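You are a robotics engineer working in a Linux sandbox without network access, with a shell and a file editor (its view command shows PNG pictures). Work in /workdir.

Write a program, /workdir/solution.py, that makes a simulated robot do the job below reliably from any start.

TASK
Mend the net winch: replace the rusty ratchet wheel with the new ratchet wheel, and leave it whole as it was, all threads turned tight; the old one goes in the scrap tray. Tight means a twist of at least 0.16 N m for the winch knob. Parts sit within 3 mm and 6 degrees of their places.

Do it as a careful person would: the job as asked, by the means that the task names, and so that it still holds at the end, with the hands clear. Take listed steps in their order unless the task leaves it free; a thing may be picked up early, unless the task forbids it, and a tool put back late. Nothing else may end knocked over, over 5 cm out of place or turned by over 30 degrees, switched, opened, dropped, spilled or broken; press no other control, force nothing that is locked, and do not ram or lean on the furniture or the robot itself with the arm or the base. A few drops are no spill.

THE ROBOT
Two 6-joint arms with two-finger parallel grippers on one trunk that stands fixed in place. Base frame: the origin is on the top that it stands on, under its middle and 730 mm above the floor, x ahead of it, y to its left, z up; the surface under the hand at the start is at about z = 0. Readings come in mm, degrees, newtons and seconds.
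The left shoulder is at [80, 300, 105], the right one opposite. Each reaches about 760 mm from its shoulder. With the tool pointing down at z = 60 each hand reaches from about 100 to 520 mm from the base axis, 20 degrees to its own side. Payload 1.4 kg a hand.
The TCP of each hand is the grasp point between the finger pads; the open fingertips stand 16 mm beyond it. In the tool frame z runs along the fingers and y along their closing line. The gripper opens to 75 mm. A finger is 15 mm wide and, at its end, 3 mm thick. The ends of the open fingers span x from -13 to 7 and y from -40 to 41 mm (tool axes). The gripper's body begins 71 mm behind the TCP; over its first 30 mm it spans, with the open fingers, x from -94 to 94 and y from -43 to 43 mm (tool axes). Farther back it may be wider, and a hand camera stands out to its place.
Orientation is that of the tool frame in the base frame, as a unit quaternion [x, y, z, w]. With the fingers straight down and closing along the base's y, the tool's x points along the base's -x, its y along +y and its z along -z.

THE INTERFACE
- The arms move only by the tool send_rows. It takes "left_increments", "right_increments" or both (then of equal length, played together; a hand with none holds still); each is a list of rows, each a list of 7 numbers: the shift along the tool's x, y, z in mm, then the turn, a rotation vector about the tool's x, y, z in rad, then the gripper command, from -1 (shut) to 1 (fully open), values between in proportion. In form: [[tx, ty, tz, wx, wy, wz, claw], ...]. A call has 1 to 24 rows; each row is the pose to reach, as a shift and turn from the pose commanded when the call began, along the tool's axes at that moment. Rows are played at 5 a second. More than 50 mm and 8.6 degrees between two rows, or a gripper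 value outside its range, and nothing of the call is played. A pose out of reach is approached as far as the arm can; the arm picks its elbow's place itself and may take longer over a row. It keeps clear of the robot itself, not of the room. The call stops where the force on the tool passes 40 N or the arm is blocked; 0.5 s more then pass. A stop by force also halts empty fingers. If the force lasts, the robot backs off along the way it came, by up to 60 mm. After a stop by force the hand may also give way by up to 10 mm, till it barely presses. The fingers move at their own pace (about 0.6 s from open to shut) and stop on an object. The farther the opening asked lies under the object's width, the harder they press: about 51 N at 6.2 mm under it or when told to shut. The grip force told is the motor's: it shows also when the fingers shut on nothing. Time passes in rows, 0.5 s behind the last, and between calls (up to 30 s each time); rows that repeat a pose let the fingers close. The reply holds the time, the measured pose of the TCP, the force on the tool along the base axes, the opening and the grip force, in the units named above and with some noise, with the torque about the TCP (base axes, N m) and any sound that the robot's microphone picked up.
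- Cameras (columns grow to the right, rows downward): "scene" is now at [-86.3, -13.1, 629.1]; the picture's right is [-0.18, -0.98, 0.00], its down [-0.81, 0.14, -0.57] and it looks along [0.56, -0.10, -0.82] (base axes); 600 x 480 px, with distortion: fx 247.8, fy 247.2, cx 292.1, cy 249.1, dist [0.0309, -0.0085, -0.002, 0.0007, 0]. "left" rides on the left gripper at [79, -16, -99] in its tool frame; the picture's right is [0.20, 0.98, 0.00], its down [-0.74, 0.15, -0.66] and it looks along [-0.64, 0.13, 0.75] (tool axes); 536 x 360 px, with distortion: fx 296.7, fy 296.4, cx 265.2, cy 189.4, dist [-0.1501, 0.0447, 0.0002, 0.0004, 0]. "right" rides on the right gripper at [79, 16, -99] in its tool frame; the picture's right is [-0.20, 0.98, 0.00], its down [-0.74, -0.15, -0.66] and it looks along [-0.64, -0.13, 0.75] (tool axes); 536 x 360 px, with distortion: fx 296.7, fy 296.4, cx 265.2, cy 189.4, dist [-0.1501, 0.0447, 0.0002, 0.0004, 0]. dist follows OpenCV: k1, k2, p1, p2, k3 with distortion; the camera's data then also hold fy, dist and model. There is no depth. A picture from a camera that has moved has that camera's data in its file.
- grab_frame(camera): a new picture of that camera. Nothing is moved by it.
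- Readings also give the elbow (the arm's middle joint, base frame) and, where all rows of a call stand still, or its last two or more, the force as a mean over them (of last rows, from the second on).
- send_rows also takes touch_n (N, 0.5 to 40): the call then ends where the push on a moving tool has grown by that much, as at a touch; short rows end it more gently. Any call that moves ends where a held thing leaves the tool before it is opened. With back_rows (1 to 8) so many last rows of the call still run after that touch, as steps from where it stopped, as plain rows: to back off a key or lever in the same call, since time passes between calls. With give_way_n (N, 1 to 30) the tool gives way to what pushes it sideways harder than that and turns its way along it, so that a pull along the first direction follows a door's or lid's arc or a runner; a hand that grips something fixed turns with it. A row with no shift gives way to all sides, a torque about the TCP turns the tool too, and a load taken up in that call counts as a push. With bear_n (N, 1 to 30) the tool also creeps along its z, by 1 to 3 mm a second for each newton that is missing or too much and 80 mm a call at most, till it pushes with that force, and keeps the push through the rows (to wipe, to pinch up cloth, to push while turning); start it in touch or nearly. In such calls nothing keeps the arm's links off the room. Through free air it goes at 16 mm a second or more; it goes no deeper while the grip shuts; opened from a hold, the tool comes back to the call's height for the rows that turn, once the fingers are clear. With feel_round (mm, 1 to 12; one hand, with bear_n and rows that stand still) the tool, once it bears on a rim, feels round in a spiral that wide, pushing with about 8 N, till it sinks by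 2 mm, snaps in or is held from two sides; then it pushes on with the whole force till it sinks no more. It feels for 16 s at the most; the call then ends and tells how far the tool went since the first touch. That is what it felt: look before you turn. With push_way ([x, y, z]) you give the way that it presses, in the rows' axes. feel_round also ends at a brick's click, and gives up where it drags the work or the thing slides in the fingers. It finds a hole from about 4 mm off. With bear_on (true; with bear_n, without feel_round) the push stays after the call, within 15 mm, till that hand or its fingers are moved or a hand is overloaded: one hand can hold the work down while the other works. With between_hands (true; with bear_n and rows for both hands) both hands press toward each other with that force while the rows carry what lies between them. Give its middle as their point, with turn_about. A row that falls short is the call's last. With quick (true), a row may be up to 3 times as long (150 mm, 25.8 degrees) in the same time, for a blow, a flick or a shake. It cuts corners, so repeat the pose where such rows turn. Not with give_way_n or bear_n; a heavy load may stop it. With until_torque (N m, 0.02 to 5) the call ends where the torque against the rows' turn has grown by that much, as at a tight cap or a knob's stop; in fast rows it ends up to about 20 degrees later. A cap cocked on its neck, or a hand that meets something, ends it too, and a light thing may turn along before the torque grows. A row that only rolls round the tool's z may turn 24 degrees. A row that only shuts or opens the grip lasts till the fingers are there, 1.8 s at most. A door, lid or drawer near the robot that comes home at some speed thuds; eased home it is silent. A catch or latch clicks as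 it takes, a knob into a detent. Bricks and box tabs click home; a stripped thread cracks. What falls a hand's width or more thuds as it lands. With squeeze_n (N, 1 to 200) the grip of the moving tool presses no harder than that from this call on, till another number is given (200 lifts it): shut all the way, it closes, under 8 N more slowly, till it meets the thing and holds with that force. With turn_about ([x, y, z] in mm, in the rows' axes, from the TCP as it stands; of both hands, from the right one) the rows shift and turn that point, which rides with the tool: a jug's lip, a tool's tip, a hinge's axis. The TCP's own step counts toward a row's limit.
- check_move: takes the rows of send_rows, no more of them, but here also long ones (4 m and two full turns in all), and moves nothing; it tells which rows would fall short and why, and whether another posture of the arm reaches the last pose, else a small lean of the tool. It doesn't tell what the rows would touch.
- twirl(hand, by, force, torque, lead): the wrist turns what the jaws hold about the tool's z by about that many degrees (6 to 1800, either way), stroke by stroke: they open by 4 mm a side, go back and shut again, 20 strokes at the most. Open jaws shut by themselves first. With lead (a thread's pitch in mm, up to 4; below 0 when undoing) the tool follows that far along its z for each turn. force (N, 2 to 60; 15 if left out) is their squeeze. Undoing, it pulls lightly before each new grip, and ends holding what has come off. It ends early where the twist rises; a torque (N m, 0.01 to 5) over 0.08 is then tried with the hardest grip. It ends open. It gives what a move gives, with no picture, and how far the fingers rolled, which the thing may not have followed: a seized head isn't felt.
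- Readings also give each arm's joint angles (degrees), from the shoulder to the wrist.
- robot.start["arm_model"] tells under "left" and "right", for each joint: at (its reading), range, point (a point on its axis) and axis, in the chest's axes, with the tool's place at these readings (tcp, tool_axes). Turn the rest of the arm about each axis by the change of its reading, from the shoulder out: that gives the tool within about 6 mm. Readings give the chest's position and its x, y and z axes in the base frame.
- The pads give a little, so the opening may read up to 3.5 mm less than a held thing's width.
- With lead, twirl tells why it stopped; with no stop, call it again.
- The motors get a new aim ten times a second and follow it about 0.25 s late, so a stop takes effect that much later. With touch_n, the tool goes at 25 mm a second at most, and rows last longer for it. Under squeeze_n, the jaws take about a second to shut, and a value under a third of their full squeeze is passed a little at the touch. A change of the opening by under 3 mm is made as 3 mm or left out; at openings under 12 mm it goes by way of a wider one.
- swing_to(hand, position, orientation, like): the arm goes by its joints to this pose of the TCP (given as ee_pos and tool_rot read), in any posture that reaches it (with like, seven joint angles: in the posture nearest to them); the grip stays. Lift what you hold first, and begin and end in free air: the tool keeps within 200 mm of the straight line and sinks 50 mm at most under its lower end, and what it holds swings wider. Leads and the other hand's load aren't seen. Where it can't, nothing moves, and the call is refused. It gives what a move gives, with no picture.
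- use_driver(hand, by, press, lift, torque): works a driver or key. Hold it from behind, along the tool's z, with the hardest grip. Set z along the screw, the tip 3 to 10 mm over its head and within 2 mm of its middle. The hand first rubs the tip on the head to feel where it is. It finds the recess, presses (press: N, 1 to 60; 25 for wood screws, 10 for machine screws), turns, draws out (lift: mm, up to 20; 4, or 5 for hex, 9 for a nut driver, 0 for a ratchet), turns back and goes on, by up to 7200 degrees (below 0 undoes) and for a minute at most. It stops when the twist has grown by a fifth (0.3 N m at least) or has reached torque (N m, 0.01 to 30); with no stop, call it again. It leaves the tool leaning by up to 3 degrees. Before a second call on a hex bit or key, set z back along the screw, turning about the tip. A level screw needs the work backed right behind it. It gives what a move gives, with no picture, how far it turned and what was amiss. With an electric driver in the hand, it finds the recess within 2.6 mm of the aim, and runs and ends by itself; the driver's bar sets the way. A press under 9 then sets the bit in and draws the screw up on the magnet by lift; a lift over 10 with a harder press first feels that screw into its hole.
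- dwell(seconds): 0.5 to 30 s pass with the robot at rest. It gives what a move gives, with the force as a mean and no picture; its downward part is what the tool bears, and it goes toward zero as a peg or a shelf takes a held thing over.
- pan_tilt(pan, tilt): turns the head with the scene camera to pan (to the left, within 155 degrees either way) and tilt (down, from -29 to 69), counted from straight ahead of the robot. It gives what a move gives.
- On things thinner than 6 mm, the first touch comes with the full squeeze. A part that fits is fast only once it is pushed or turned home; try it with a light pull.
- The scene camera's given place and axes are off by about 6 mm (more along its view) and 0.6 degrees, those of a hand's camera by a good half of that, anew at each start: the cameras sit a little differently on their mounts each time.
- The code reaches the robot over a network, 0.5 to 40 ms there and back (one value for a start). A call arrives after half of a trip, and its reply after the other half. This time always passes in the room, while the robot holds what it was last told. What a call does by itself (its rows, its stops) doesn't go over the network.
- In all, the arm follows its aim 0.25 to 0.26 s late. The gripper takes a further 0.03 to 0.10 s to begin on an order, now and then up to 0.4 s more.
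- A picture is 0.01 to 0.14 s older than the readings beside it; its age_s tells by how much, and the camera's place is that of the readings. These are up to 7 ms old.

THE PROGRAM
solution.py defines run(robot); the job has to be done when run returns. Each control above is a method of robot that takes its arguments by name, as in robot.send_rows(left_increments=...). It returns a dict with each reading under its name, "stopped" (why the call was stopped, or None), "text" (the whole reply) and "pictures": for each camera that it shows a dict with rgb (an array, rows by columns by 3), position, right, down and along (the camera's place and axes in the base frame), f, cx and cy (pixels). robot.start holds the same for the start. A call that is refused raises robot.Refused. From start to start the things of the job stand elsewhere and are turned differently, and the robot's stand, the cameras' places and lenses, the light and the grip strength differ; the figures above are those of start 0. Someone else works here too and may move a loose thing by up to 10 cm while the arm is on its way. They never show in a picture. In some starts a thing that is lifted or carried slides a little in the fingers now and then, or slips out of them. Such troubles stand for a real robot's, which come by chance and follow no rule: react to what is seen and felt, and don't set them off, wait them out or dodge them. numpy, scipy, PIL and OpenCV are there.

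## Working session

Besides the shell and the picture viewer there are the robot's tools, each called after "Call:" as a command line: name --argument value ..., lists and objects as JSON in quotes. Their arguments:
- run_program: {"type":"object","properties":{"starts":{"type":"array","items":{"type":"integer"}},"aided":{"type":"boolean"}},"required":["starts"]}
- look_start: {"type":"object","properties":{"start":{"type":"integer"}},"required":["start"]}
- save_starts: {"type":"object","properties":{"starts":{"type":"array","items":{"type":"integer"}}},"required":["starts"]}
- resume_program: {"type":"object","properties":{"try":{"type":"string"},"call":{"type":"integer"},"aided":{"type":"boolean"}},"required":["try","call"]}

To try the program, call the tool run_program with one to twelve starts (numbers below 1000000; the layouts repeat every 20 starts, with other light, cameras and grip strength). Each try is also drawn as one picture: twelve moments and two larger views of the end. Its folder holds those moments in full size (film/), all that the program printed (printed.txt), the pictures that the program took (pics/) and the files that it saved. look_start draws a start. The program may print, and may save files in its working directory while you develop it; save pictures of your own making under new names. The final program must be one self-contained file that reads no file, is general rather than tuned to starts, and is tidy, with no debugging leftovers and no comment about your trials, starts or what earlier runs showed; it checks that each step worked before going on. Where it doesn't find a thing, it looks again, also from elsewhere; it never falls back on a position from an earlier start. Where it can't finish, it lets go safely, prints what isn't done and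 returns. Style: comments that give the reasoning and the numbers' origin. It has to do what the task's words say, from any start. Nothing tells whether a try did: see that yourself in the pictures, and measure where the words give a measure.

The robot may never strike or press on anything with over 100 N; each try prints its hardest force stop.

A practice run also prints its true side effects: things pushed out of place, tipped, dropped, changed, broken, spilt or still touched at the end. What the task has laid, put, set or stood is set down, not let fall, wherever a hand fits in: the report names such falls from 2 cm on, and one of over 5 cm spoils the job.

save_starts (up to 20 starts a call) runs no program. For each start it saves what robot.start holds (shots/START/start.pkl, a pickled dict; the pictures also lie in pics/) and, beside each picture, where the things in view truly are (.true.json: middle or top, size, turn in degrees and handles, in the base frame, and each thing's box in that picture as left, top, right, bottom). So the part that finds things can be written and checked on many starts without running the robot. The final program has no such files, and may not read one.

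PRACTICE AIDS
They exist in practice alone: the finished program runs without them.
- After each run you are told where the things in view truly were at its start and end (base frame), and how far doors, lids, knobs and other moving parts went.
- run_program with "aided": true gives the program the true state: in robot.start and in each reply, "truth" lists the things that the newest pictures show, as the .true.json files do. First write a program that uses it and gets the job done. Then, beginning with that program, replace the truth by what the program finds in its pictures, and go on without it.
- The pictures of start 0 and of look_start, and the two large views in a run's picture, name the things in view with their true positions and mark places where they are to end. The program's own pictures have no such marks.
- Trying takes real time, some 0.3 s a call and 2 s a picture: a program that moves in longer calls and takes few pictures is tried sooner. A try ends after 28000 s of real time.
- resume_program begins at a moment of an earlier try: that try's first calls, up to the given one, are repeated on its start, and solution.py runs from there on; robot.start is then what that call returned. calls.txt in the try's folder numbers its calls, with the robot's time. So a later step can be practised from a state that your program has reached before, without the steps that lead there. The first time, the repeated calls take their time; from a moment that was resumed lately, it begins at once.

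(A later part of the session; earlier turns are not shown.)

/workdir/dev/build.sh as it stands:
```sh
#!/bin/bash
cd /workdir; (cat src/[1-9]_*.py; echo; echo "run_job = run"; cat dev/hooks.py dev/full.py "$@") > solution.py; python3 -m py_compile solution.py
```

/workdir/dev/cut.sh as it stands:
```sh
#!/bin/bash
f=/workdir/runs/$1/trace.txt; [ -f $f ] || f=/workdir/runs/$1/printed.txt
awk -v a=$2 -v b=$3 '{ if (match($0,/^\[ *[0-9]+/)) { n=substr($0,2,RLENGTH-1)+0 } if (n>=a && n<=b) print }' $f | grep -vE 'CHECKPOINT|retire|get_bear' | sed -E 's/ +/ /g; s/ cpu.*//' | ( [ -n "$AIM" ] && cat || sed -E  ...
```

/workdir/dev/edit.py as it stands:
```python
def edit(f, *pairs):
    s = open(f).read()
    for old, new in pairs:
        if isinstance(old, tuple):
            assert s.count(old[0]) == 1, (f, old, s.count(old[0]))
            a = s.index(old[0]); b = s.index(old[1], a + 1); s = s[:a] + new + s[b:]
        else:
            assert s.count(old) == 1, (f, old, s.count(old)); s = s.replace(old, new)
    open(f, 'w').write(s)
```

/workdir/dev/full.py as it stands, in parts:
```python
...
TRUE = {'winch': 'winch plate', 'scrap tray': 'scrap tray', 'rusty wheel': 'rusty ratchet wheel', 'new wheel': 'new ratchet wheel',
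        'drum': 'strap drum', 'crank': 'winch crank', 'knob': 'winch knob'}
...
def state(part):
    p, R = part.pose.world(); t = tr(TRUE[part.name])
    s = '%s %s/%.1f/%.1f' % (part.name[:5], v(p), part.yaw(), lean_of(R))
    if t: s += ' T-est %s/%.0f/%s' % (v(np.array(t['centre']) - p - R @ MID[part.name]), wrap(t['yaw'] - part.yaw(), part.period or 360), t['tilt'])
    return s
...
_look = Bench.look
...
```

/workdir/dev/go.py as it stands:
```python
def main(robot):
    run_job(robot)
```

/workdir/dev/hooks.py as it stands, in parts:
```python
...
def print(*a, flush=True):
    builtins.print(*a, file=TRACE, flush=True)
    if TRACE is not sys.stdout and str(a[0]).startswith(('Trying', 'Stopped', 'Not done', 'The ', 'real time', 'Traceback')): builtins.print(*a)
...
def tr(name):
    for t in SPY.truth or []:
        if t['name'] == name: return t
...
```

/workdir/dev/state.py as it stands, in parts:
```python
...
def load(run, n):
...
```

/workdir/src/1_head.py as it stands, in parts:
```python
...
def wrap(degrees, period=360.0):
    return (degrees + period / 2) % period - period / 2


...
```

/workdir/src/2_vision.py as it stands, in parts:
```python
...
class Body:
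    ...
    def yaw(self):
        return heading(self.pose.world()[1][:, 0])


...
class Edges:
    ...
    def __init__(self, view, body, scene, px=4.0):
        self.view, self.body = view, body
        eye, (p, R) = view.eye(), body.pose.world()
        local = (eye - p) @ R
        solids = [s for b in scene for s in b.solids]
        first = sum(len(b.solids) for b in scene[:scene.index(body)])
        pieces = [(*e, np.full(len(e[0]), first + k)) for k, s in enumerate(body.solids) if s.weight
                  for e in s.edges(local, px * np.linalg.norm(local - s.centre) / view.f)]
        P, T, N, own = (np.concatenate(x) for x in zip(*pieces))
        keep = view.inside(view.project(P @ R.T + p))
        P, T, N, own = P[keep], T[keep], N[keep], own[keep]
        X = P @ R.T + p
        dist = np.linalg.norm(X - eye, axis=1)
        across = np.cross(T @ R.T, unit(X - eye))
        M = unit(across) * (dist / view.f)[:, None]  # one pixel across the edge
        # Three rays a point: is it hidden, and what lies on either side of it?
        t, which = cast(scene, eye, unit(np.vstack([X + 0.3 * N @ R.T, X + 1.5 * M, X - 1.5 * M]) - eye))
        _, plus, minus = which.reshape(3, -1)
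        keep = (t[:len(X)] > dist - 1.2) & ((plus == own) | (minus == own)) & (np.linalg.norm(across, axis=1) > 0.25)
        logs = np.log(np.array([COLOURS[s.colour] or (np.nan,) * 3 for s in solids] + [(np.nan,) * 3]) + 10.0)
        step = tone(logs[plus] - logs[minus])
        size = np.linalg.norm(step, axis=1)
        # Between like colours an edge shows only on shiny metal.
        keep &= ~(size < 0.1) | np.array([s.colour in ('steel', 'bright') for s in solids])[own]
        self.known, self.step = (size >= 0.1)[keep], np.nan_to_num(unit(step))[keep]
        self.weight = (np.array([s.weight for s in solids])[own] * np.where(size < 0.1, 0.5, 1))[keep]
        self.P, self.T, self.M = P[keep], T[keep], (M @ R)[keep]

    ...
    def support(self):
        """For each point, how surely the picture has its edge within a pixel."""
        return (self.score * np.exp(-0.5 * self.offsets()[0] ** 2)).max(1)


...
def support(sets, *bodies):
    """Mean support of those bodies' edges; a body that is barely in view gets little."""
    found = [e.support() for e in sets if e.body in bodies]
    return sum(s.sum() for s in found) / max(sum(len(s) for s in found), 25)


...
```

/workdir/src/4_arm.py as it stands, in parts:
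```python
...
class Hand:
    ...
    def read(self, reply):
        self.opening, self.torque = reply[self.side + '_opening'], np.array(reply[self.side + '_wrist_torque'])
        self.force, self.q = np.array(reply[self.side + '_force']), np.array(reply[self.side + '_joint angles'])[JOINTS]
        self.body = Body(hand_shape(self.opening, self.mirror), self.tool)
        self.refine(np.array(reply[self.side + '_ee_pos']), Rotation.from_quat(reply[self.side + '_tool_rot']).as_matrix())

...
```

View /workdir/pics/m.png

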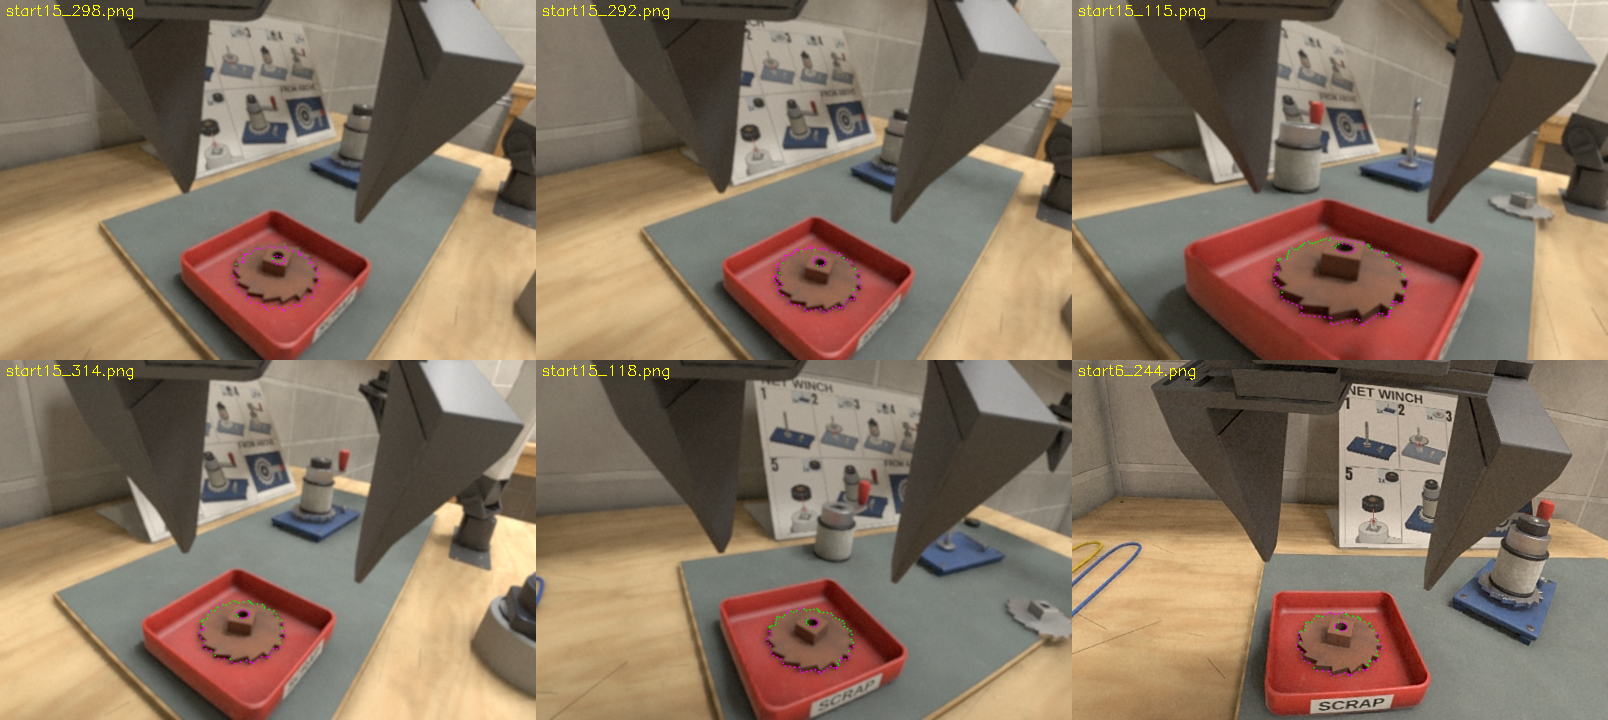

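```bash
cd /workdir; python3 - <<'EOF'
exec(open('dev/edit.py').read())
edit('src/2_vision.py', ('''        # Between like colours an edge shows only on shiny metal.
        keep &= ~(size < 0.1) | np.array([s.colour in ('steel', 'bright') for s in solids])[own]''',
'''        # Between like colours an edge shows only on bare metal, whose faces catch the light differently.
        keep &= ~(size < 0.1) | np.array([s.colour in ('steel', 'bright', 'rust') for s in solids])[own]'''))
EOF
cat > dev/x2.py <<'EOF'
exec(open('/workdir/dev/state.py').read())
snap = lambda *a, **k: None
rows = pickle.load(open('/tmp/vreg.pkl', 'rb'))
cases = [(r[0], r[1], r[4]['rusty wheel']) for r in rows if r[4].get('rusty wheel') and (r[2] == 'rusty wheel' or r[4]['rusty wheel'][2] == 'hand')]
out = {}
for run, n, s in cases:
    bench, hands, seek = load(run, n)
    _look(bench, *hands, seek=seek)
    t = tr(TRUE['rusty wheel'])
    out.setdefault('tray' if s[3] else s[2], []).append('%.2f>%.2f/%d' % (s[0], support(LAST, bench.old), wrap(t['yaw'] - bench.old.yaw(), 90) if t else 99))
for k, x in out.items(): print(k, ' '.join(x))
EOF
python3 dev/x2.py 2>&1 | cut -c1-900
```

```text
winch 0.64>0.50/-1 0.63>0.49/-1 0.68>0.54/0 0.64>0.52/0 0.48>0.48/0 0.49>0.48/0 0.58>0.50/0 0.59>0.50/0 0.76>0.59/0 0.74>0.56/0 0.50>0.48/0 0.54>0.49/0 0.61>0.54/-1 0.57>0.52/-1 0.62>0.54/0 0.56>0.51/0 0.61>0.52/0 0.55>0.50/0 0.58>0.53/1 0.55>0.52/1 0.51>0.49/0 0.53>0.50/0 0.61>0.53/0 0.55>0.51/0
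hand 0.67>0.52/-1 0.48>0.44/0 0.56>0.49/0 0.47>0.44/0 0.53>0.48/0 0.54>0.48/0 0.45>0.45/0 0.63>0.53/0 0.48>0.42/-1 0.65>0.55/1 0.54>0.47/1 0.65>0.51/0 0.40>0.40/-1 0.60>0.54/-1 0.46>0.45/-2 0.55>0.52/0 0.48>0.47/0 0.61>0.53/0 0.53>0.49/0 0.62>0.55/1 0.50>0.48/0 0.52>0.48/-1 0.47>0.45/0 0.60>0.54/0 0.48>0.47/0
tray 0.52>0.46/0 0.41>0.42/0 0.38>0.42/0 0.41>0.45/0 0.36>0.42/1 0.56>0.48/0 0.46>0.45/0 0.65>0.55/1 0.36>0.43/1 0.20>0.32/-1 0.31>0.38/0 0.06>0.33/0 0.02>0.33/0 0.26>0.32/0 0.52>0.49/0 0.45>0.46/0 0.42>0.44/0 0.43>0.45/0 0.39>0.44/0 0.37>0.41/1 0.34>0.42/2 0.43>0.44/0 0.40>0.44/0 0.40>0.44/0 0.41>0.44/0
loose 0.00>0.01/0 0.00>0.00/0 0.00>0.00/0 0.00>0.00/0
```

```bash
cd /workdir; dev/build.sh dev/go.py; rm -rf old/src021; cp -r src old/src021
```

```text
(no output)
```

Call:
run_program --starts '[10,19,14,1,29,36,37,20,35,27,31,22]' --aided true

```text
start 10: the program ran to its end; ended at 447 s after 330 calls; force stops 0; side effects: none; picture: runs/021_start10/film.png
truly, at the start (base frame, mm): winch plate middle [283.0, 3.0, 71.0], turned -103.0 degrees; new ratchet wheel middle [232.0, -213.0, 21.0], turned 22.0 degrees; strap drum middle [288.0, 22.0, 77.0], turned -103.0 degrees; winch crank middle [280.0, -12.0, 117.0], turned -103.0 degrees; winch knob middle [288.0, 22.0, 122.0], turned -103.0 degrees; rusty ratchet wheel middle [288.0, 22.0, 45.0], turned -103.0 degrees; winch scrap top [278.0, 222.0, 15.0], turned -89.0 degrees; scrap tray middle [278.0, 222.0, 25.0], turned -89.0 degrees; blue lead middle [383.0, 470.0, 3.0]; yellow lead middle [383.0, 530.0, 3.0]; blue plug middle [213.0, 486.0, 7.0], turned 90.0 degrees; yellow plug middle [213.0, 514.0, 7.0], turned 90.0 degrees; winch repair board middle [331.0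, -22.0, 5.0], turned -89.0 degrees; red lead middle [383.0, 590.0, 3.0]; yellow plug middle [213.0, 546.0, 7.0], turned 90.0 degrees; red plug middle [213.0, 574.0, 7.0], turned 90.0 degrees
truly, at the end (base frame, mm): winch plate middle [283.0, 3.0, 71.0], turned -103.0 degrees; new ratchet wheel middle [287.0, 23.0, 45.0], turned -9.0 degrees; strap drum middle [287.0, 23.0, 77.0], turned -101.0 degrees; winch crank middle [280.0, -11.0, 117.0], turned -101.0 degrees; winch knob middle [288.0, 23.0, 122.0], turned 149.0 degrees; rusty ratchet wheel middle [282.0, 222.0, 25.0], turned -107.0 degrees; winch scrap top [279.0, 222.0, 15.0], turned -89.0 degrees; blue plug middle [213.0, 454.0, 7.0], turned 90.0 degrees; blue plug middle [213.0, 486.0, 7.0], turned 90.0 degrees; yellow plug middle [213.0, 514.0, 7.0], turned 90.0 degrees; blue lead middle [383.0, 470.0, 3.0]; scrap tray middle [279.0, 222.0, 25.0], turned -89.0 degrees; yellow lead middle [383.0, 530.0, 3.0]; red lead middle [383.0, 590.0, 3.0]; winch repair board middle [331.0, -22.0, 5.0], turned -89.0 degrees
Trying again: the drum sits askew
Trying again: the drum sits askew
Trying again: the drum sits askew
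The winch is mended.
real time 1008 s, cpu 20 s, calls 330

start 19: the program ran to its end; ended at 397 s after 244 calls; force stops 0; side effects: none; picture: runs/021_start19/film.png
truly, at the start (base frame, mm): winch plate middle [366.0, -37.0, 71.0], turned -137.0 degrees; new ratchet wheel middle [236.0, -215.0, 21.0], turned -54.0 degrees; strap drum middle [381.0, -23.0, 77.0], turned -137.0 degrees; winch crank middle [355.0, -47.0, 117.0], turned -137.0 degrees; winch knob middle [381.0, -23.0, 122.0], turned -137.0 degrees; rusty ratchet wheel middle [381.0, -23.0, 45.0], turned -137.0 degrees; winch scrap top [287.0, 162.0, 15.0], turned -90.0 degrees; blue lead middle [383.0, 420.0, 3.0]; scrap tray middle [287.0, 162.0, 25.0], turned -90.0 degrees; yellow lead middle [383.0, 480.0, 3.0]; winch repair board middle [338.0, -83.0, 5.0], turned -90.0 degrees; red lead middle [383.0, 540.0, 3.0]; winch leaflet middle [612.0, -105.0, 133.0], turned -92.0 degrees; yellow plug middle [213.0, 496.0, 7.0], turned 90.0 degrees; red plug middle [213.0, 524.0, 7.0], turned 90.0 degrees; red plug middle [213.0, 556.0, 7.0], turned 90.0 degrees
truly, at the end (base frame, mm): winch plate middle [366.0, -37.0, 71.0], turned -137.0 degrees; new ratchet wheel middle [381.0, -23.0, 45.0], turned 44.0 degrees; strap drum middle [381.0, -23.0, 77.0], turned -134.0 degrees; winch crank middle [356.0, -48.0, 117.0], turned -136.0 degrees; winch knob middle [381.0, -23.0, 122.0], turned -34.0 degrees; rusty ratchet wheel middle [292.0, 160.0, 25.0], turned -121.0 degrees; winch scrap top [287.0, 162.0, 15.0], turned -90.0 degrees; blue plug middle [213.0, 404.0, 7.0], turned 90.0 degrees; blue plug middle [213.0, 436.0, 7.0], turned 90.0 degrees; yellow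 plug middle [213.0, 464.0, 7.0], turned 90.0 degrees; yellow plug middle [213.0, 496.0, 7.0], turned 90.0 degrees; blue lead middle [383.0, 420.0, 3.0]; red plug middle [213.0, 524.0, 7.0], turned 90.0 degrees; yellow lead middle [383.0, 480.0, 3.0]; red lead middle [383.0, 540.0, 3.0]; scrap tray middle [287.0, 162.0, 25.0], turned -90.0 degrees
The winch is mended.
real time 816 s, cpu 17 s, calls 244

start 14: the program ran to its end; ended at 401 s after 305 calls; force stops 0; side effects: none; picture: runs/021_start14/film.png
truly, at the start (base frame, mm): winch plate middle [310.0, -143.0, 71.0], turned -55.0 degrees; new ratchet wheel middle [285.0, -390.0, 21.0], turned 141.0 degrees; strap drum middle [298.0, -127.0, 77.0], turned -55.0 degrees; winch crank middle [319.0, -155.0, 117.0], turned -55.0 degrees; winch knob middle [298.0, -127.0, 122.0], turned -55.0 degrees; rusty ratchet wheel middle [298.0, -127.0, 45.0], turned -55.0 degrees; winch scrap top [295.0, 61.0, 15.0], turned -92.0 degrees; blue lead middle [383.0, 320.0, 3.0]; yellow lead middle [383.0, 380.0, 3.0]; winch repair board middle [335.0, -186.0, 5.0], turned -92.0 degrees; red lead middle [383.0, 440.0, 3.0]; blue plug middle [213.0, 304.0, 7.0], turned 90.0 degrees; blue plug middle [213.0, 336.0, 7.0], turned 90.0 degrees; yellow plug middle [213.0, 364.0, 7.0], turned 90.0 degrees; yellow plug middle [213.0, 396.0, 7.0], turned 90.0 degrees; winch leaflet middle [632.0, -172.0, 133.0], turned -91.0 degrees
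truly, at the end (base frame, mm): winch plate middle [310.0, -142.0, 71.0], turned -54.0 degrees; new ratchet wheel middle [298.0, -126.0, 45.0], turned -144.0 degrees; strap drum middle [366.0, -451.0, 47.0], turned -47.0 degrees; winch crank middle [390.0, -477.0, 87.0], turned -46.0 degrees; winch knob middle [413.0, -307.0, 18.0], turned 37.0 degrees; rusty ratchet wheel middle [299.0, 62.0, 25.0], turned -33.0 degrees; winch scrap top [295.0, 61.0, 15.0], turned -92.0 degrees; blue plug middle [213.0, 304.0, 7.0], turned 90.0 degrees; blue plug middle [213.0, 336.0, 7.0], turned 90.0 degrees; yellow plug middle [213.0, 364.0, 7.0], turned 90.0 degrees; blue lead middle [383.0, 320.0, 3.0]; yellow plug middle [213.0, 396.0, 7.0], turned 90.0 degrees; yellow lead middle [383.0, 380.0, 3.0]; red plug middle [213.0, 424.0, 7.0], turned 90.0 degrees; red plug middle [213.0, 456.0, 7.0], turned 90.0 degrees; red lead middle [383.0, 440.0, 3.0]
Trying again: the new wheel and the shaft are not both to be seen
Trying again: the drum and the shaft are not both to be seen
Trying again: the drum and the shaft are not both to be seen
Trying again: the drum and the shaft are not both to be seen
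Trying again: the drum and the shaft are not both to be seen
Trying again: the drum and the shaft are not both to be seen
Stopped: the drum and the shaft are not both to be seen
Not done: put the drum and crank back, screw the knob on tight
real time 706 s, cpu 27 s, calls 305

start 1: the program ran to its end; ended at 431 s after 290 calls; force stops 0; side effects: none; picture: runs/021_start1/film.png
truly, at the start (base frame, mm): winch plate middle [281.0, -135.0, 71.0], turned -104.0 degrees; new ratchet wheel middle [261.0, -350.0, 21.0], turned -108.0 degrees; strap drum middle [285.0, -116.0, 77.0], turned -104.0 degrees; winch crank middle [277.0, -150.0, 117.0], turned -104.0 degrees; winch knob middle [285.0, -116.0, 122.0], turned -104.0 degrees; rusty ratchet wheel middle [285.0, -116.0, 45.0], turned -104.0 degrees; winch scrap top [238.0, 120.0, 15.0], turned -90.0 degrees; blue lead middle [333.0, 370.0, 3.0]; yellow lead middle [333.0, 430.0, 3.0]; winch repair board middle [288.0, -125.0, 5.0], turned -90.0 degrees; red lead middle [333.0, 490.0, 3.0]; winch leaflet middle [567.0, -115.0, 133.0], turned -91.0 degrees; scrap tray middle [238.0, 120.0, 25.0], turned -90.0 degrees; blue plug middle [163.0, 354.0, 7.0], turned 90.0 degrees; red plug middle [163.0, 474.0, 7.0], turned 90.0 degrees; red plug middle [163.0, 506.0, 7.0], turned 90.0 degrees
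truly, at the end (base frame, mm): winch plate middle [281.0, -135.0, 71.0], turned -103.0 degrees; new ratchet wheel middle [286.0, -116.0, 45.0], turned -14.0 degrees; strap drum middle [286.0, -116.0, 77.0], turned -104.0 degrees; winch crank middle [278.0, -150.0, 117.0], turned -103.0 degrees; winch knob middle [285.0, -116.0, 122.0], turned 148.0 degrees; rusty ratchet wheel middle [240.0, 119.0, 25.0], turned -45.0 degrees; winch scrap top [238.0, 120.0, 15.0], turned -90.0 degrees; blue lead middle [333.0, 370.0, 3.0]; yellow lead middle [333.0, 430.0, 3.0]; blue plug middle [163.0, 386.0, 7.0], turned 90.0 degrees; yellow plug middle [163.0, 414.0, 7.0], turned 90.0 degrees; blue plug middle [163.0, 354.0, 7.0], turned 90.0 degrees; yellow plug middle [163.0, 446.0, 7.0], turned 90.0 degrees; red lead middle [333.0, 490.0, 3.0]; red plug middle [163.0, 474.0, 7.0], turned 90.0 degrees; scrap tray middle [238.0, 120.0, 25.0], turned -90.0 degrees
The winch is mended.
real time 975 s, cpu 18 s, calls 290

start 29: the program ran to its end; ended at 391 s after 271 calls; force stops 0; side effects: none; picture: runs/021_start29/film.png
truly, at the start (base frame, mm): winch plate middle [250.0, -89.0, 71.0], turned -89.0 degrees; new ratchet wheel middle [203.0, -342.0, 21.0], turned -127.0 degrees; strap drum middle [250.0, -69.0, 77.0], turned -89.0 degrees; winch crank middle [250.0, -104.0, 117.0], turned -89.0 degrees; winch knob middle [250.0, -69.0, 122.0], turned -89.0 degrees; rusty ratchet wheel middle [250.0, -69.0, 45.0], turned -89.0 degrees; winch scrap top [288.0, 120.0, 15.0], turned -90.0 degrees; blue lead middle [383.0, 370.0, 3.0]; yellow lead middle [383.0, 430.0, 3.0]; winch repair board middle [338.0, -125.0, 5.0], turned -90.0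 degrees; blue plug middle [213.0, 354.0, 7.0], turned 90.0 degrees; blue plug middle [213.0, 386.0, 7.0], turned 90.0 degrees; red lead middle [383.0, 490.0, 3.0]; scrap tray middle [288.0, 120.0, 25.0], turned -90.0 degrees; winch leaflet middle [623.0, -145.0, 133.0], turned -93.0 degrees; red plug middle [213.0, 506.0, 7.0], turned 90.0 degrees
truly, at the end (base frame, mm): winch plate middle [250.0, -88.0, 71.0], turned -89.0 degrees; new ratchet wheel middle [249.0, -68.0, 45.0], turned -89.0 degrees; strap drum middle [250.0, -68.0, 77.0], turned -89.0 degrees; winch crank middle [251.0, -103.0, 117.0], turned -89.0 degrees; winch knob middle [250.0, -68.0, 122.0], turned -122.0 degrees; rusty ratchet wheel middle [293.0, 118.0, 25.0], turned -38.0 degrees; winch scrap top [288.0, 120.0, 15.0], turned -90.0 degrees; yellow plug middle [213.0, 414.0, 7.0], turned 90.0 degrees; blue plug middle [213.0, 386.0, 7.0], turned 90.0 degrees; yellow plug middle [213.0, 446.0, 7.0], turned 90.0 degrees; blue plug middle [213.0, 354.0, 7.0], turned 90.0 degrees; red plug middle [213.0, 474.0, 7.0], turned 90.0 degrees; yellow lead middle [383.0, 430.0, 3.0]; blue lead middle [383.0, 370.0, 3.0]; red plug middle [213.0, 506.0, 7.0], turned 90.0 degrees; red lead middle [383.0, 490.0, 3.0]
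The winch is mended.
real time 915 s, cpu 17 s, calls 271

start 36: the program ran to its end; ended at 385 s after 258 calls; force stops 0; side effects: none; picture: runs/021_start36/film.png
truly, at the start (base frame, mm): winch plate middle [287.0, -25.0, 71.0], turned -99.0 degrees; new ratchet wheel middle [258.0, -189.0, 21.0], turned -123.0 degrees; strap drum middle [291.0, -5.0, 77.0], turned -99.0 degrees; winch crank middle [285.0, -40.0, 117.0], turned -99.0 degrees; winch knob middle [291.0, -5.0, 122.0], turned -99.0 degrees; rusty ratchet wheel middle [291.0, -5.0, 45.0], turned -99.0 degrees; winch scrap top [290.0, 152.0, 15.0], turned -93.0 degrees; blue lead middle [383.0, 420.0, 3.0]; scrap tray middle [290.0, 152.0, 25.0], turned -93.0 degrees; yellow lead middle [383.0, 480.0, 3.0]; blue plug middle [213.0, 404.0, 7.0], turned 90.0 degrees; winch repair board middle [329.0, -95.0, 5.0], turned -93.0 degrees; red lead middle [383.0, 540.0, 3.0]; red plug middle [213.0, 524.0, 7.0], turned 90.0 degrees; winch leaflet middle [623.0, -47.0, 133.0], turned -91.0 degrees; red plug middle [213.0, 556.0, 7.0], turned 90.0 degrees
truly, at the end (base frame, mm): winch plate middle [287.0, -25.0, 71.0], turned -99.0 degrees; new ratchet wheel middle [290.0, -5.0, 45.0], turned -99.0 degrees; strap drum middle [291.0, -5.0, 77.0], turned -100.0 degrees; winch crank middle [285.0, -40.0, 117.0], turned -99.0 degrees; winch knob middle [290.0, -5.0, 122.0], turned -30.0 degrees; rusty ratchet wheel middle [295.0, 150.0, 25.0], turned -124.0 degrees; winch scrap top [290.0, 152.0, 15.0], turned -93.0 degrees; blue plug middle [213.0, 404.0, 7.0], turned 90.0 degrees; blue plug middle [213.0, 436.0, 7.0], turned 90.0 degrees; yellow plug middle [213.0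, 464.0, 7.0], turned 90.0 degrees; yellow plug middle [213.0, 496.0, 7.0], turned 90.0 degrees; blue lead middle [383.0, 420.0, 3.0]; red plug middle [213.0, 524.0, 7.0], turned 90.0 degrees; yellow lead middle [383.0, 480.0, 3.0]; red plug middle [213.0, 556.0, 7.0], turned 90.0 degrees; red lead middle [383.0, 540.0, 3.0]
The winch is mended.
real time 873 s, cpu 16 s, calls 258

start 37: the program ran to its end; ended at 393 s after 248 calls; force stops 0; side effects: none; picture: runs/021_start37/film.png
truly, at the start (base frame, mm): winch plate middle [326.0, 55.0, 71.0], turned -92.0 degrees; new ratchet wheel middle [214.0, -151.0, 21.0], turned 86.0 degrees; strap drum middle [327.0, 75.0, 77.0], turned -92.0 degrees; winch crank middle [325.0, 40.0, 117.0], turned -92.0 degrees; winch knob middle [327.0, 75.0, 122.0], turned -92.0 degrees; rusty ratchet wheel middle [327.0, 75.0, 45.0], turned -92.0 degrees; winch scrap top [286.0, 235.0, 15.0], turned -93.0 degrees; scrap tray middle [286.0, 235.0, 25.0], turned -93.0 degrees; blue lead middle [383.0, 520.0, 3.0]; blue plug middle [213.0, 504.0, 7.0], turned 90.0 degrees; yellow lead middle [383.0, 580.0, 3.0]; winch repair board middle [325.0, -12.0, 5.0], turned -93.0 degrees; blue plug middle [213.0, 536.0, 7.0], turned 90.0 degrees; winch leaflet middle [629.0, -46.0, 133.0], turned -88.0 degrees; yellow plug middle [213.0, 564.0, 7.0], turned 90.0 degrees; red lead middle [383.0, 640.0, 3.0]
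truly, at the end (base frame, mm): winch plate middle [325.0, 55.0, 71.0], turned -92.0 degrees; new ratchet wheel middle [326.0, 75.0, 45.0], turned 88.0 degrees; strap drum middle [326.0, 75.0, 77.0], turned -92.0 degrees; winch crank middle [324.0, 40.0, 117.0], turned -92.0 degrees; winch knob middle [326.0, 75.0, 122.0], turned 54.0 degrees; rusty ratchet wheel middle [286.0, 234.0, 25.0], turned -104.0 degrees; winch scrap top [286.0, 235.0, 15.0], turned -93.0 degrees; blue plug middle [213.0, 504.0, 7.0], turned 90.0 degrees; scrap tray middle [286.0, 235.0, 25.0], turned -93.0 degrees; blue plug middle [213.0, 536.0, 7.0], turned 90.0 degrees; blue lead middle [383.0, 520.0, 3.0]; yellow lead middle [383.0, 580.0, 3.0]; red lead middle [383.0, 640.0, 3.0]; winch repair board middle [325.0, -12.0, 5.0], turned -93.0 degrees
The winch is mended.
real time 856 s, cpu 16 s, calls 248

start 20: the program ran to its end; ended at 448 s after 287 calls; force stops 0; side effects: none; picture: runs/021_start20/film.png
truly, at the start (base frame, mm): winch plate middle [287.0, -66.0, 71.0], turned -100.0 degrees; new ratchet wheel middle [230.0, -341.0, 21.0], turned -134.0 degrees; strap drum middle [290.0, -46.0, 77.0], turned -100.0 degrees; winch crank middle [284.0, -81.0, 117.0], turned -100.0 degrees; winch knob middle [290.0, -46.0, 122.0], turned -100.0 degrees; rusty ratchet wheel middle [290.0, -46.0, 45.0], turned -100.0 degrees; winch scrap top [283.0, 124.0, 15.0], turned -89.0 degrees; blue lead middle [383.0, 370.0, 3.0]; yellow lead middle [383.0, 430.0, 3.0]; blue plug middle [213.0, 354.0, 7.0], turned 90.0 degrees; winch repair board middle [337.0, -120.0, 5.0], turned -89.0 degrees; blue plug middle [213.0, 386.0, 7.0], turned 90.0 degrees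; red lead middle [383.0, 490.0, 3.0]; scrap tray middle [283.0, 124.0, 25.0], turned -89.0 degrees; winch leaflet middle [623.0, -134.0, 133.0], turned -89.0 degrees; red plug middle [213.0, 506.0, 7.0], turned 90.0 degrees
truly, at the end (base frame, mm): winch plate middle [287.0, -66.0, 71.0], turned -100.0 degrees; new ratchet wheel middle [291.0, -46.0, 45.0], turned -9.0 degrees; strap drum middle [291.0, -47.0, 77.0], turned -99.0 degrees; winch crank middle [285.0, -81.0, 117.0], turned -100.0 degrees; winch knob middle [291.0, -46.0, 122.0], turned 90.0 degrees; rusty ratchet wheel middle [288.0, 123.0, 25.0], turned -39.0 degrees; winch scrap top [283.0, 124.0, 15.0], turned -89.0 degrees; yellow plug middle [213.0, 414.0, 7.0], turned 90.0 degrees; blue plug middle [213.0, 386.0, 7.0], turned 90.0 degrees; yellow plug middle [213.0, 446.0, 7.0], turned 90.0 degrees; blue plug middle [213.0, 354.0, 7.0], turned 90.0 degrees; red plug middle [213.0, 474.0, 7.0], turned 90.0 degrees; yellow lead middle [383.0, 430.0, 3.0]; blue lead middle [383.0, 370.0, 3.0]; red plug middle [213.0, 506.0, 7.0], turned 90.0 degrees; red lead middle [383.0, 490.0, 3.0]
Trying again: the drum has slipped from the left hand
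The winch is mended.
real time 922 s, cpu 18 s, calls 287

start 35: the program ran to its end; ended at 344 s after 285 calls; force stops 0; side effects: none; picture: runs/021_start35/film.png
truly, at the start (base frame, mm): winch plate middle [321.0, -153.0, 71.0], turned -94.0 degrees; new ratchet wheel middle [159.0, -114.0, 21.0], turned 67.0 degrees; strap drum middle [322.0, -133.0, 77.0], turned -94.0 degrees; winch crank middle [320.0, -168.0, 117.0], turned -94.0 degrees; winch knob middle [322.0, -133.0, 122.0], turned -94.0 degrees; rusty ratchet wheel middle [322.0, -133.0, 45.0], turned -94.0 degrees; winch scrap top [240.0, 163.0, 15.0], turned -91.0 degrees; blue lead middle [333.0, 420.0, 3.0]; yellow lead middle [333.0, 480.0, 3.0]; scrap tray middle [240.0, 163.0, 25.0], turned -91.0 degrees; winch leaflet middle [566.0, -120.0, 133.0], turned -91.0 degrees; winch repair board middle [287.0, -83.0, 5.0], turned -91.0 degrees; red lead middle [333.0, 540.0, 3.0]; yellow plug middle [163.0, 464.0, 7.0], turned 90.0 degrees; yellow plug middle [163.0, 496.0, 7.0], turned 90.0 degrees; red plug middle [163.0, 524.0, 7.0], turned 90.0 degrees
truly, at the end (base frame, mm): winch plate middle [321.0, -153.0, 71.0], turned -94.0 degrees; new ratchet wheel middle [282.0, -343.0, 21.0], turned 81.0 degrees; strap drum middle [390.0, 37.0, 47.0], turned -61.0 degrees; winch crank middle [407.0, 6.0, 87.0], turned -61.0 degrees; winch knob middle [405.0, -343.0, 18.0], turned -170.0 degrees; rusty ratchet wheel middle [243.0, 158.0, 25.0], turned -64.0 degrees; winch scrap top [240.0, 163.0, 15.0], turned -91.0 degrees; blue lead middle [333.0, 420.0, 3.0]; blue plug middle [163.0, 404.0, 7.0], turned 90.0 degrees; blue plug middle [163.0, 436.0,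 7.0], turned 90.0 degrees; yellow lead middle [333.0, 480.0, 3.0]; yellow plug middle [163.0, 464.0, 7.0], turned 90.0 degrees; yellow plug middle [163.0, 496.0, 7.0], turned 90.0 degrees; red lead middle [333.0, 540.0, 3.0]; scrap tray middle [240.0, 163.0, 25.0], turned -91.0 degrees; winch repair board middle [287.0, -83.0, 5.0], turned -91.0 degrees
Trying again: the new wheel and the shaft are not both to be seen
Trying again: the new wheel and the shaft are not both to be seen
Trying again: the new wheel and the shaft are not both to be seen
Trying again: the new wheel and the shaft are not both to be seen
Trying again: the new wheel and the shaft are not both to be seen
Stopped: the new wheel and the shaft are not both to be seen
Not done: fit the new wheel, put the drum and crank back, screw the knob on tight
real time 579 s, cpu 25 s, calls 284

start 27: the program ran to its end; ended at 390 s after 262 calls; force stops 0; side effects: none; picture: runs/021_start27/film.png
truly, at the start (base frame, mm): winch plate middle [280.0, 29.0, 71.0], turned -83.0 degrees; new ratchet wheel middle [262.0, -177.0, 21.0], turned 100.0 degrees; strap drum middle [278.0, 49.0, 77.0], turned -83.0 degrees; winch crank middle [282.0, 14.0, 117.0], turned -83.0 degrees; winch knob middle [278.0, 49.0, 122.0], turned -83.0 degrees; rusty ratchet wheel middle [278.0, 49.0, 45.0], turned -83.0 degrees; winch scrap top [280.0, 244.0, 15.0], turned -94.0 degrees; scrap tray middle [280.0, 244.0, 25.0], turned -94.0 degrees; blue lead middle [383.0, 520.0, 3.0]; blue plug middle [213.0, 504.0, 7.0], turned 90.0 degrees; yellow lead middle [383.0, 580.0, 3.0]; blue plug middle [213.0, 536.0, 7.0], turned 90.0 degrees; winch repair board middle [314.0, -3.0, 5.0], turned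 -94.0 degrees; yellow plug middle [213.0, 564.0, 7.0], turned 90.0 degrees; winch leaflet middle [611.0, -25.0, 133.0], turned -94.0 degrees; red lead middle [383.0, 640.0, 3.0]
truly, at the end (base frame, mm): winch plate middle [280.0, 29.0, 71.0], turned -83.0 degrees; new ratchet wheel middle [278.0, 49.0, 45.0], turned -172.0 degrees; strap drum middle [278.0, 49.0, 77.0], turned -82.0 degrees; winch crank middle [283.0, 14.0, 117.0], turned -83.0 degrees; winch knob middle [278.0, 49.0, 122.0], turned 163.0 degrees; rusty ratchet wheel middle [289.0, 244.0, 25.0], turned -12.0 degrees; winch scrap top [280.0, 244.0, 15.0], turned -94.0 degrees; blue plug middle [213.0, 504.0, 7.0], turned 90.0 degrees; scrap tray middle [280.0, 244.0, 25.0], turned -94.0 degrees; blue lead middle [383.0, 520.0, 3.0]; yellow lead middle [383.0, 580.0, 3.0]; red lead middle [383.0, 640.0, 3.0]; winch repair board middle [314.0, -3.0, 5.0], turned -94.0 degrees
The winch is mended.
real time 885 s, cpu 16 s, calls 262

start 31: the program ran to its end; ended at 357 s after 297 calls; force stops 0; side effects: none; picture: runs/021_start31/film.png
truly, at the start (base frame, mm): winch plate middle [324.0, -11.0, 71.0], turned -98.0 degrees; new ratchet wheel middle [312.0, -258.0, 21.0], turned 79.0 degrees; strap drum middle [327.0, 9.0, 77.0], turned -98.0 degrees; winch crank middle [322.0, -26.0, 117.0], turned -98.0 degrees; winch knob middle [327.0, 9.0, 122.0], turned -98.0 degrees; rusty ratchet wheel middle [327.0, 9.0, 45.0], turned -98.0 degrees; winch scrap top [302.0, 226.0, 15.0], turned -94.0 degrees; scrap tray middle [302.0, 226.0, 25.0], turned -94.0 degrees; blue lead middle [383.0, 520.0, 3.0]; blue plug middle [213.0, 504.0, 7.0], turned 90.0 degrees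; winch repair board middle [334.0, -22.0, 5.0], turned -94.0 degrees; yellow lead middle [383.0, 580.0, 3.0]; blue plug middle [213.0, 536.0, 7.0], turned 90.0 degrees; yellow plug middle [213.0, 564.0, 7.0], turned 90.0 degrees; winch leaflet middle [627.0, 23.0, 133.0], turned -89.0 degrees; red lead middle [383.0, 640.0, 3.0]
truly, at the end (base frame, mm): winch plate middle [324.0, -11.0, 71.0], turned -98.0 degrees; new ratchet wheel middle [327.0, 9.0, 45.0], turned 180.0 degrees; strap drum middle [327.0, 10.0, 77.0], turned -90.0 degrees; winch crank middle [328.0, -25.0, 117.0], turned -90.0 degrees; winch knob middle [466.0, 12.0, 18.0], turned 175.0 degrees; rusty ratchet wheel middle [307.0, 224.0, 25.0], turned -105.0 degrees; winch scrap top [303.0, 225.0, 15.0], turned -94.0 degrees; blue plug middle [213.0, 504.0, 7.0], turned 90.0 degrees; scrap tray middle [303.0, 225.0, 25.0], turned -94.0 degrees; blue plug middle [213.0, 536.0, 7.0], turned 90.0 degrees; blue lead middle [383.0, 520.0, 3.0]; yellow lead middle [383.0, 580.0, 3.0]; red lead middle [383.0, 640.0, 3.0]; winch repair board middle [334.0, -23.0, 5.0], turned -94.0 degrees
Trying again: the drum sits askew
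Trying again: the drum sits askew
Trying again: the drum sits askew
Trying again: the drum sits askew
Trying again: the drum sits askew
Stopped: the drum has slipped from the left hand
Not done: put the drum and crank back, screw the knob on tight
real time 728 s, cpu 23 s, calls 297

start 22: the program ran to its end; ended at 369 s after 229 calls; force stops 0; side effects: none; picture: runs/021_start22/film.png
truly, at the start (base frame, mm): winch plate middle [341.0, 36.0, 71.0], turned -83.0 degrees; new ratchet wheel middle [310.0, -226.0, 21.0], turned -132.0 degrees; strap drum middle [339.0, 56.0, 77.0], turned -83.0 degrees; winch crank middle [343.0, 21.0, 117.0], turned -83.0 degrees; winch knob middle [339.0, 56.0, 122.0], turned -83.0 degrees; rusty ratchet wheel middle [339.0, 56.0, 45.0], turned -83.0 degrees; winch scrap top [287.0, 264.0, 15.0], turned -90.0 degrees; scrap tray middle [287.0, 264.0, 25.0], turned -90.0 degrees; blue lead middle [383.0, 520.0, 3.0]; winch leaflet middle [630.0, 124.0, 133.0], turned -88.0 degrees; blue plug middle [213.0, 504.0, 7.0], turned 90.0 degrees; winch repair board middle [337.0, 19.0, 5.0], turned -90.0 degrees; yellow lead middle [383.0, 580.0, 3.0]; blue plug middle [213.0, 536.0, 7.0], turned 90.0 degrees; yellow plug middle [213.0, 564.0, 7.0], turned 90.0 degrees; red lead middle [383.0, 640.0, 3.0]
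truly, at the end (base frame, mm): winch plate middle [342.0, 36.0, 71.0], turned -83.0 degrees; new ratchet wheel middle [340.0, 56.0, 45.0], turned -173.0 degrees; strap drum middle [340.0, 57.0, 77.0], turned -83.0 degrees; winch crank middle [344.0, 22.0, 117.0], turned -83.0 degrees; winch knob middle [339.0, 56.0, 122.0], turned 52.0 degrees; rusty ratchet wheel middle [291.0, 266.0, 25.0], turned -12.0 degrees; winch scrap top [288.0, 265.0, 15.0], turned -90.0 degrees; blue plug middle [213.0, 504.0, 7.0], turned 90.0 degrees; scrap tray middle [288.0, 265.0, 25.0], turned -90.0 degrees; blue lead middle [383.0, 520.0, 3.0]; yellow lead middle [383.0, 580.0, 3.0]; red lead middle [383.0, 640.0, 3.0]; winch repair board middle [338.0, 20.0, 5.0], turned -90.0 degrees; winch leaflet middle [630.0, 124.0, 133.0], turned -88.0 degrees
The winch is mended.
real time 812 s, cpu 15 s, calls 229
```

```bash
cd /workdir; for r in 021_start14 021_start35; do n=$(grep -m1 '!! thread_on' runs/$r/trace.txt | sed -E 's/^\[ *([0-9]+).*/\1/'); dev/cut.sh $r $((n-7)) $n | head -22; echo; done
```

```text
[ 95 162s] . shut r tip (295.2 -397.3 23.2) F (0 1 3) T (-0.08 0.03 0.00) o 21.6 
[ 96 164s] . move r tip (291.7 -394.2 42.6) F (1 1 -5) T (-0.06 -0.05 -0.09) o 21.6 new w (288.6 -391.8 30.4)/49.8/1.1 T-est (-6.8 5.8 -0.8)/1/1
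[ 96 164s] put_on Grip(right new wheel off 270 tilt 27)
[ 96 164s] thread_on Grip(right new wheel off 270 tilt 27) 124.3
[ 96 164s] travel right (310.9 -128.8 159.3) .
[ 98 166s] . travel r tip (309.3 -125.8 155.3) F (2 2 -0) T (-0.08 0.06 -0.06) o 21.6 new w (306.1 -127.9 143.1)/124.6/0.7 T-est (-9.2 0.9 -1.5)/1/2
[ 98 166s] watch left (307.9 -130.9 0.0)
[ 98 166s] travel left (215.6 29.5 150.0) .
[100 169s] . travel l tip (214.7 30.1 149.0) F (-1 -1 2) T (0.01 0.05 0.01) o 75.0 
[102 169s] LOOK r d(2.1 1.4 1.5) r(0.3 -0.6 -0.1) l d(0.4 -0.3 0.1) r(0.0 -0.0 -0.0) new w:0.38
[102 169s] new w (307.7 -126.5 144.3)/124.3/0.9 T-est (-8.9 0.4 -0.7)/2/1
[102 169s] !! thread_on Trouble the new wheel and the shaft are not both to be seen
[102 169s] !! put_on Trouble the new wheel and the shaft are not both to be seen
[102 169s] !! carry Trouble the new wheel and the shaft are not both to be seen
Trying again: the new wheel and the shaft are not both to be seen
[102 169s] free_hands
[102 169s] set_down Grip(right new wheel off 270 tilt 27) aside
[102 169s] bring_over Grip(right new wheel off 270 tilt 27) [(295.8 -387.8 11.0),(276.9 -366.8 11.0),(296.8 -367.8 11.0)] 20
[102 169s] travel right (299.5 -389.4 43.5) . onward=[[(299.5 -389.4 23.5),.]]

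[102 174s] . shut r tip (170.8 -111.7 21.7) F (-1 2 3) T (0.09 0.07 0.01) o 21.6 
[103 175s] . move r tip (171.6 -112.8 46.5) F (-1 -0 -4) T (0.02 0.05 0.01) o 21.6 new w (168.9 -111.7 35.8)/66.0/0.0 T-est (-8.9 -3.4 -1.2)/1/0
[103 175s] put_on Grip(right new wheel off 270 tilt 27)
[103 175s] thread_on Grip(right new wheel off 270 tilt 27) 86.2
[103 175s] travel right (332.3 -129.7 157.7) .
[105 177s] . travel r tip (331.2 -130.4 156.8) F (-3 -0 -6) T (-0.05 0.03 -0.07) o 21.6 new w (328.2 -130.2 146.2)/86.0/0.3 T-est (-10.3 -1.8 -0.6)/1/0
[105 177s] watch left (329.4 -129.5 -0.0)
[105 177s] travel left (231.1 27.2 150.0) .
[107 180s] . travel l tip (226.5 23.0 150.2) F (-3 4 -2) T (0.01 0.07 -0.08) o 74.8 
[109 180s] LOOK r d(-0.1 0.7 0.4) r(0.2 -0.1 0.1) l d(-0.2 0.1 -0.3) r(0.1 0.1 0.1) new w:0.40
[109 180s] new w (327.9 -129.3 146.5)/85.9/0.5 T-est (-10.0 -2.7 0.1)/1/0
[109 180s] !! thread_on Trouble the new wheel and the shaft are not both to be seen
[109 180s] !! put_on Trouble the new wheel and the shaft are not both to be seen
[109 180s] !! carry Trouble the new wheel and the shaft are not both to be seen
Trying again: the new wheel and the shaft are not both to be seen
[109 180s] free_hands
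[109 180s] set_down Grip(right new wheel off 270 tilt 27) aside
[109 180s] bring_over Grip(right new wheel off 270 tilt 27) [(293.7 -337.5 11.0),(273.7 -337.3 11.0),(314.0 -317.8 11.0)] 20
[109 180s] travel right (296.7 -338.2 41.7) . onward=[[(296.7 -338.2 21.7),.]]
```

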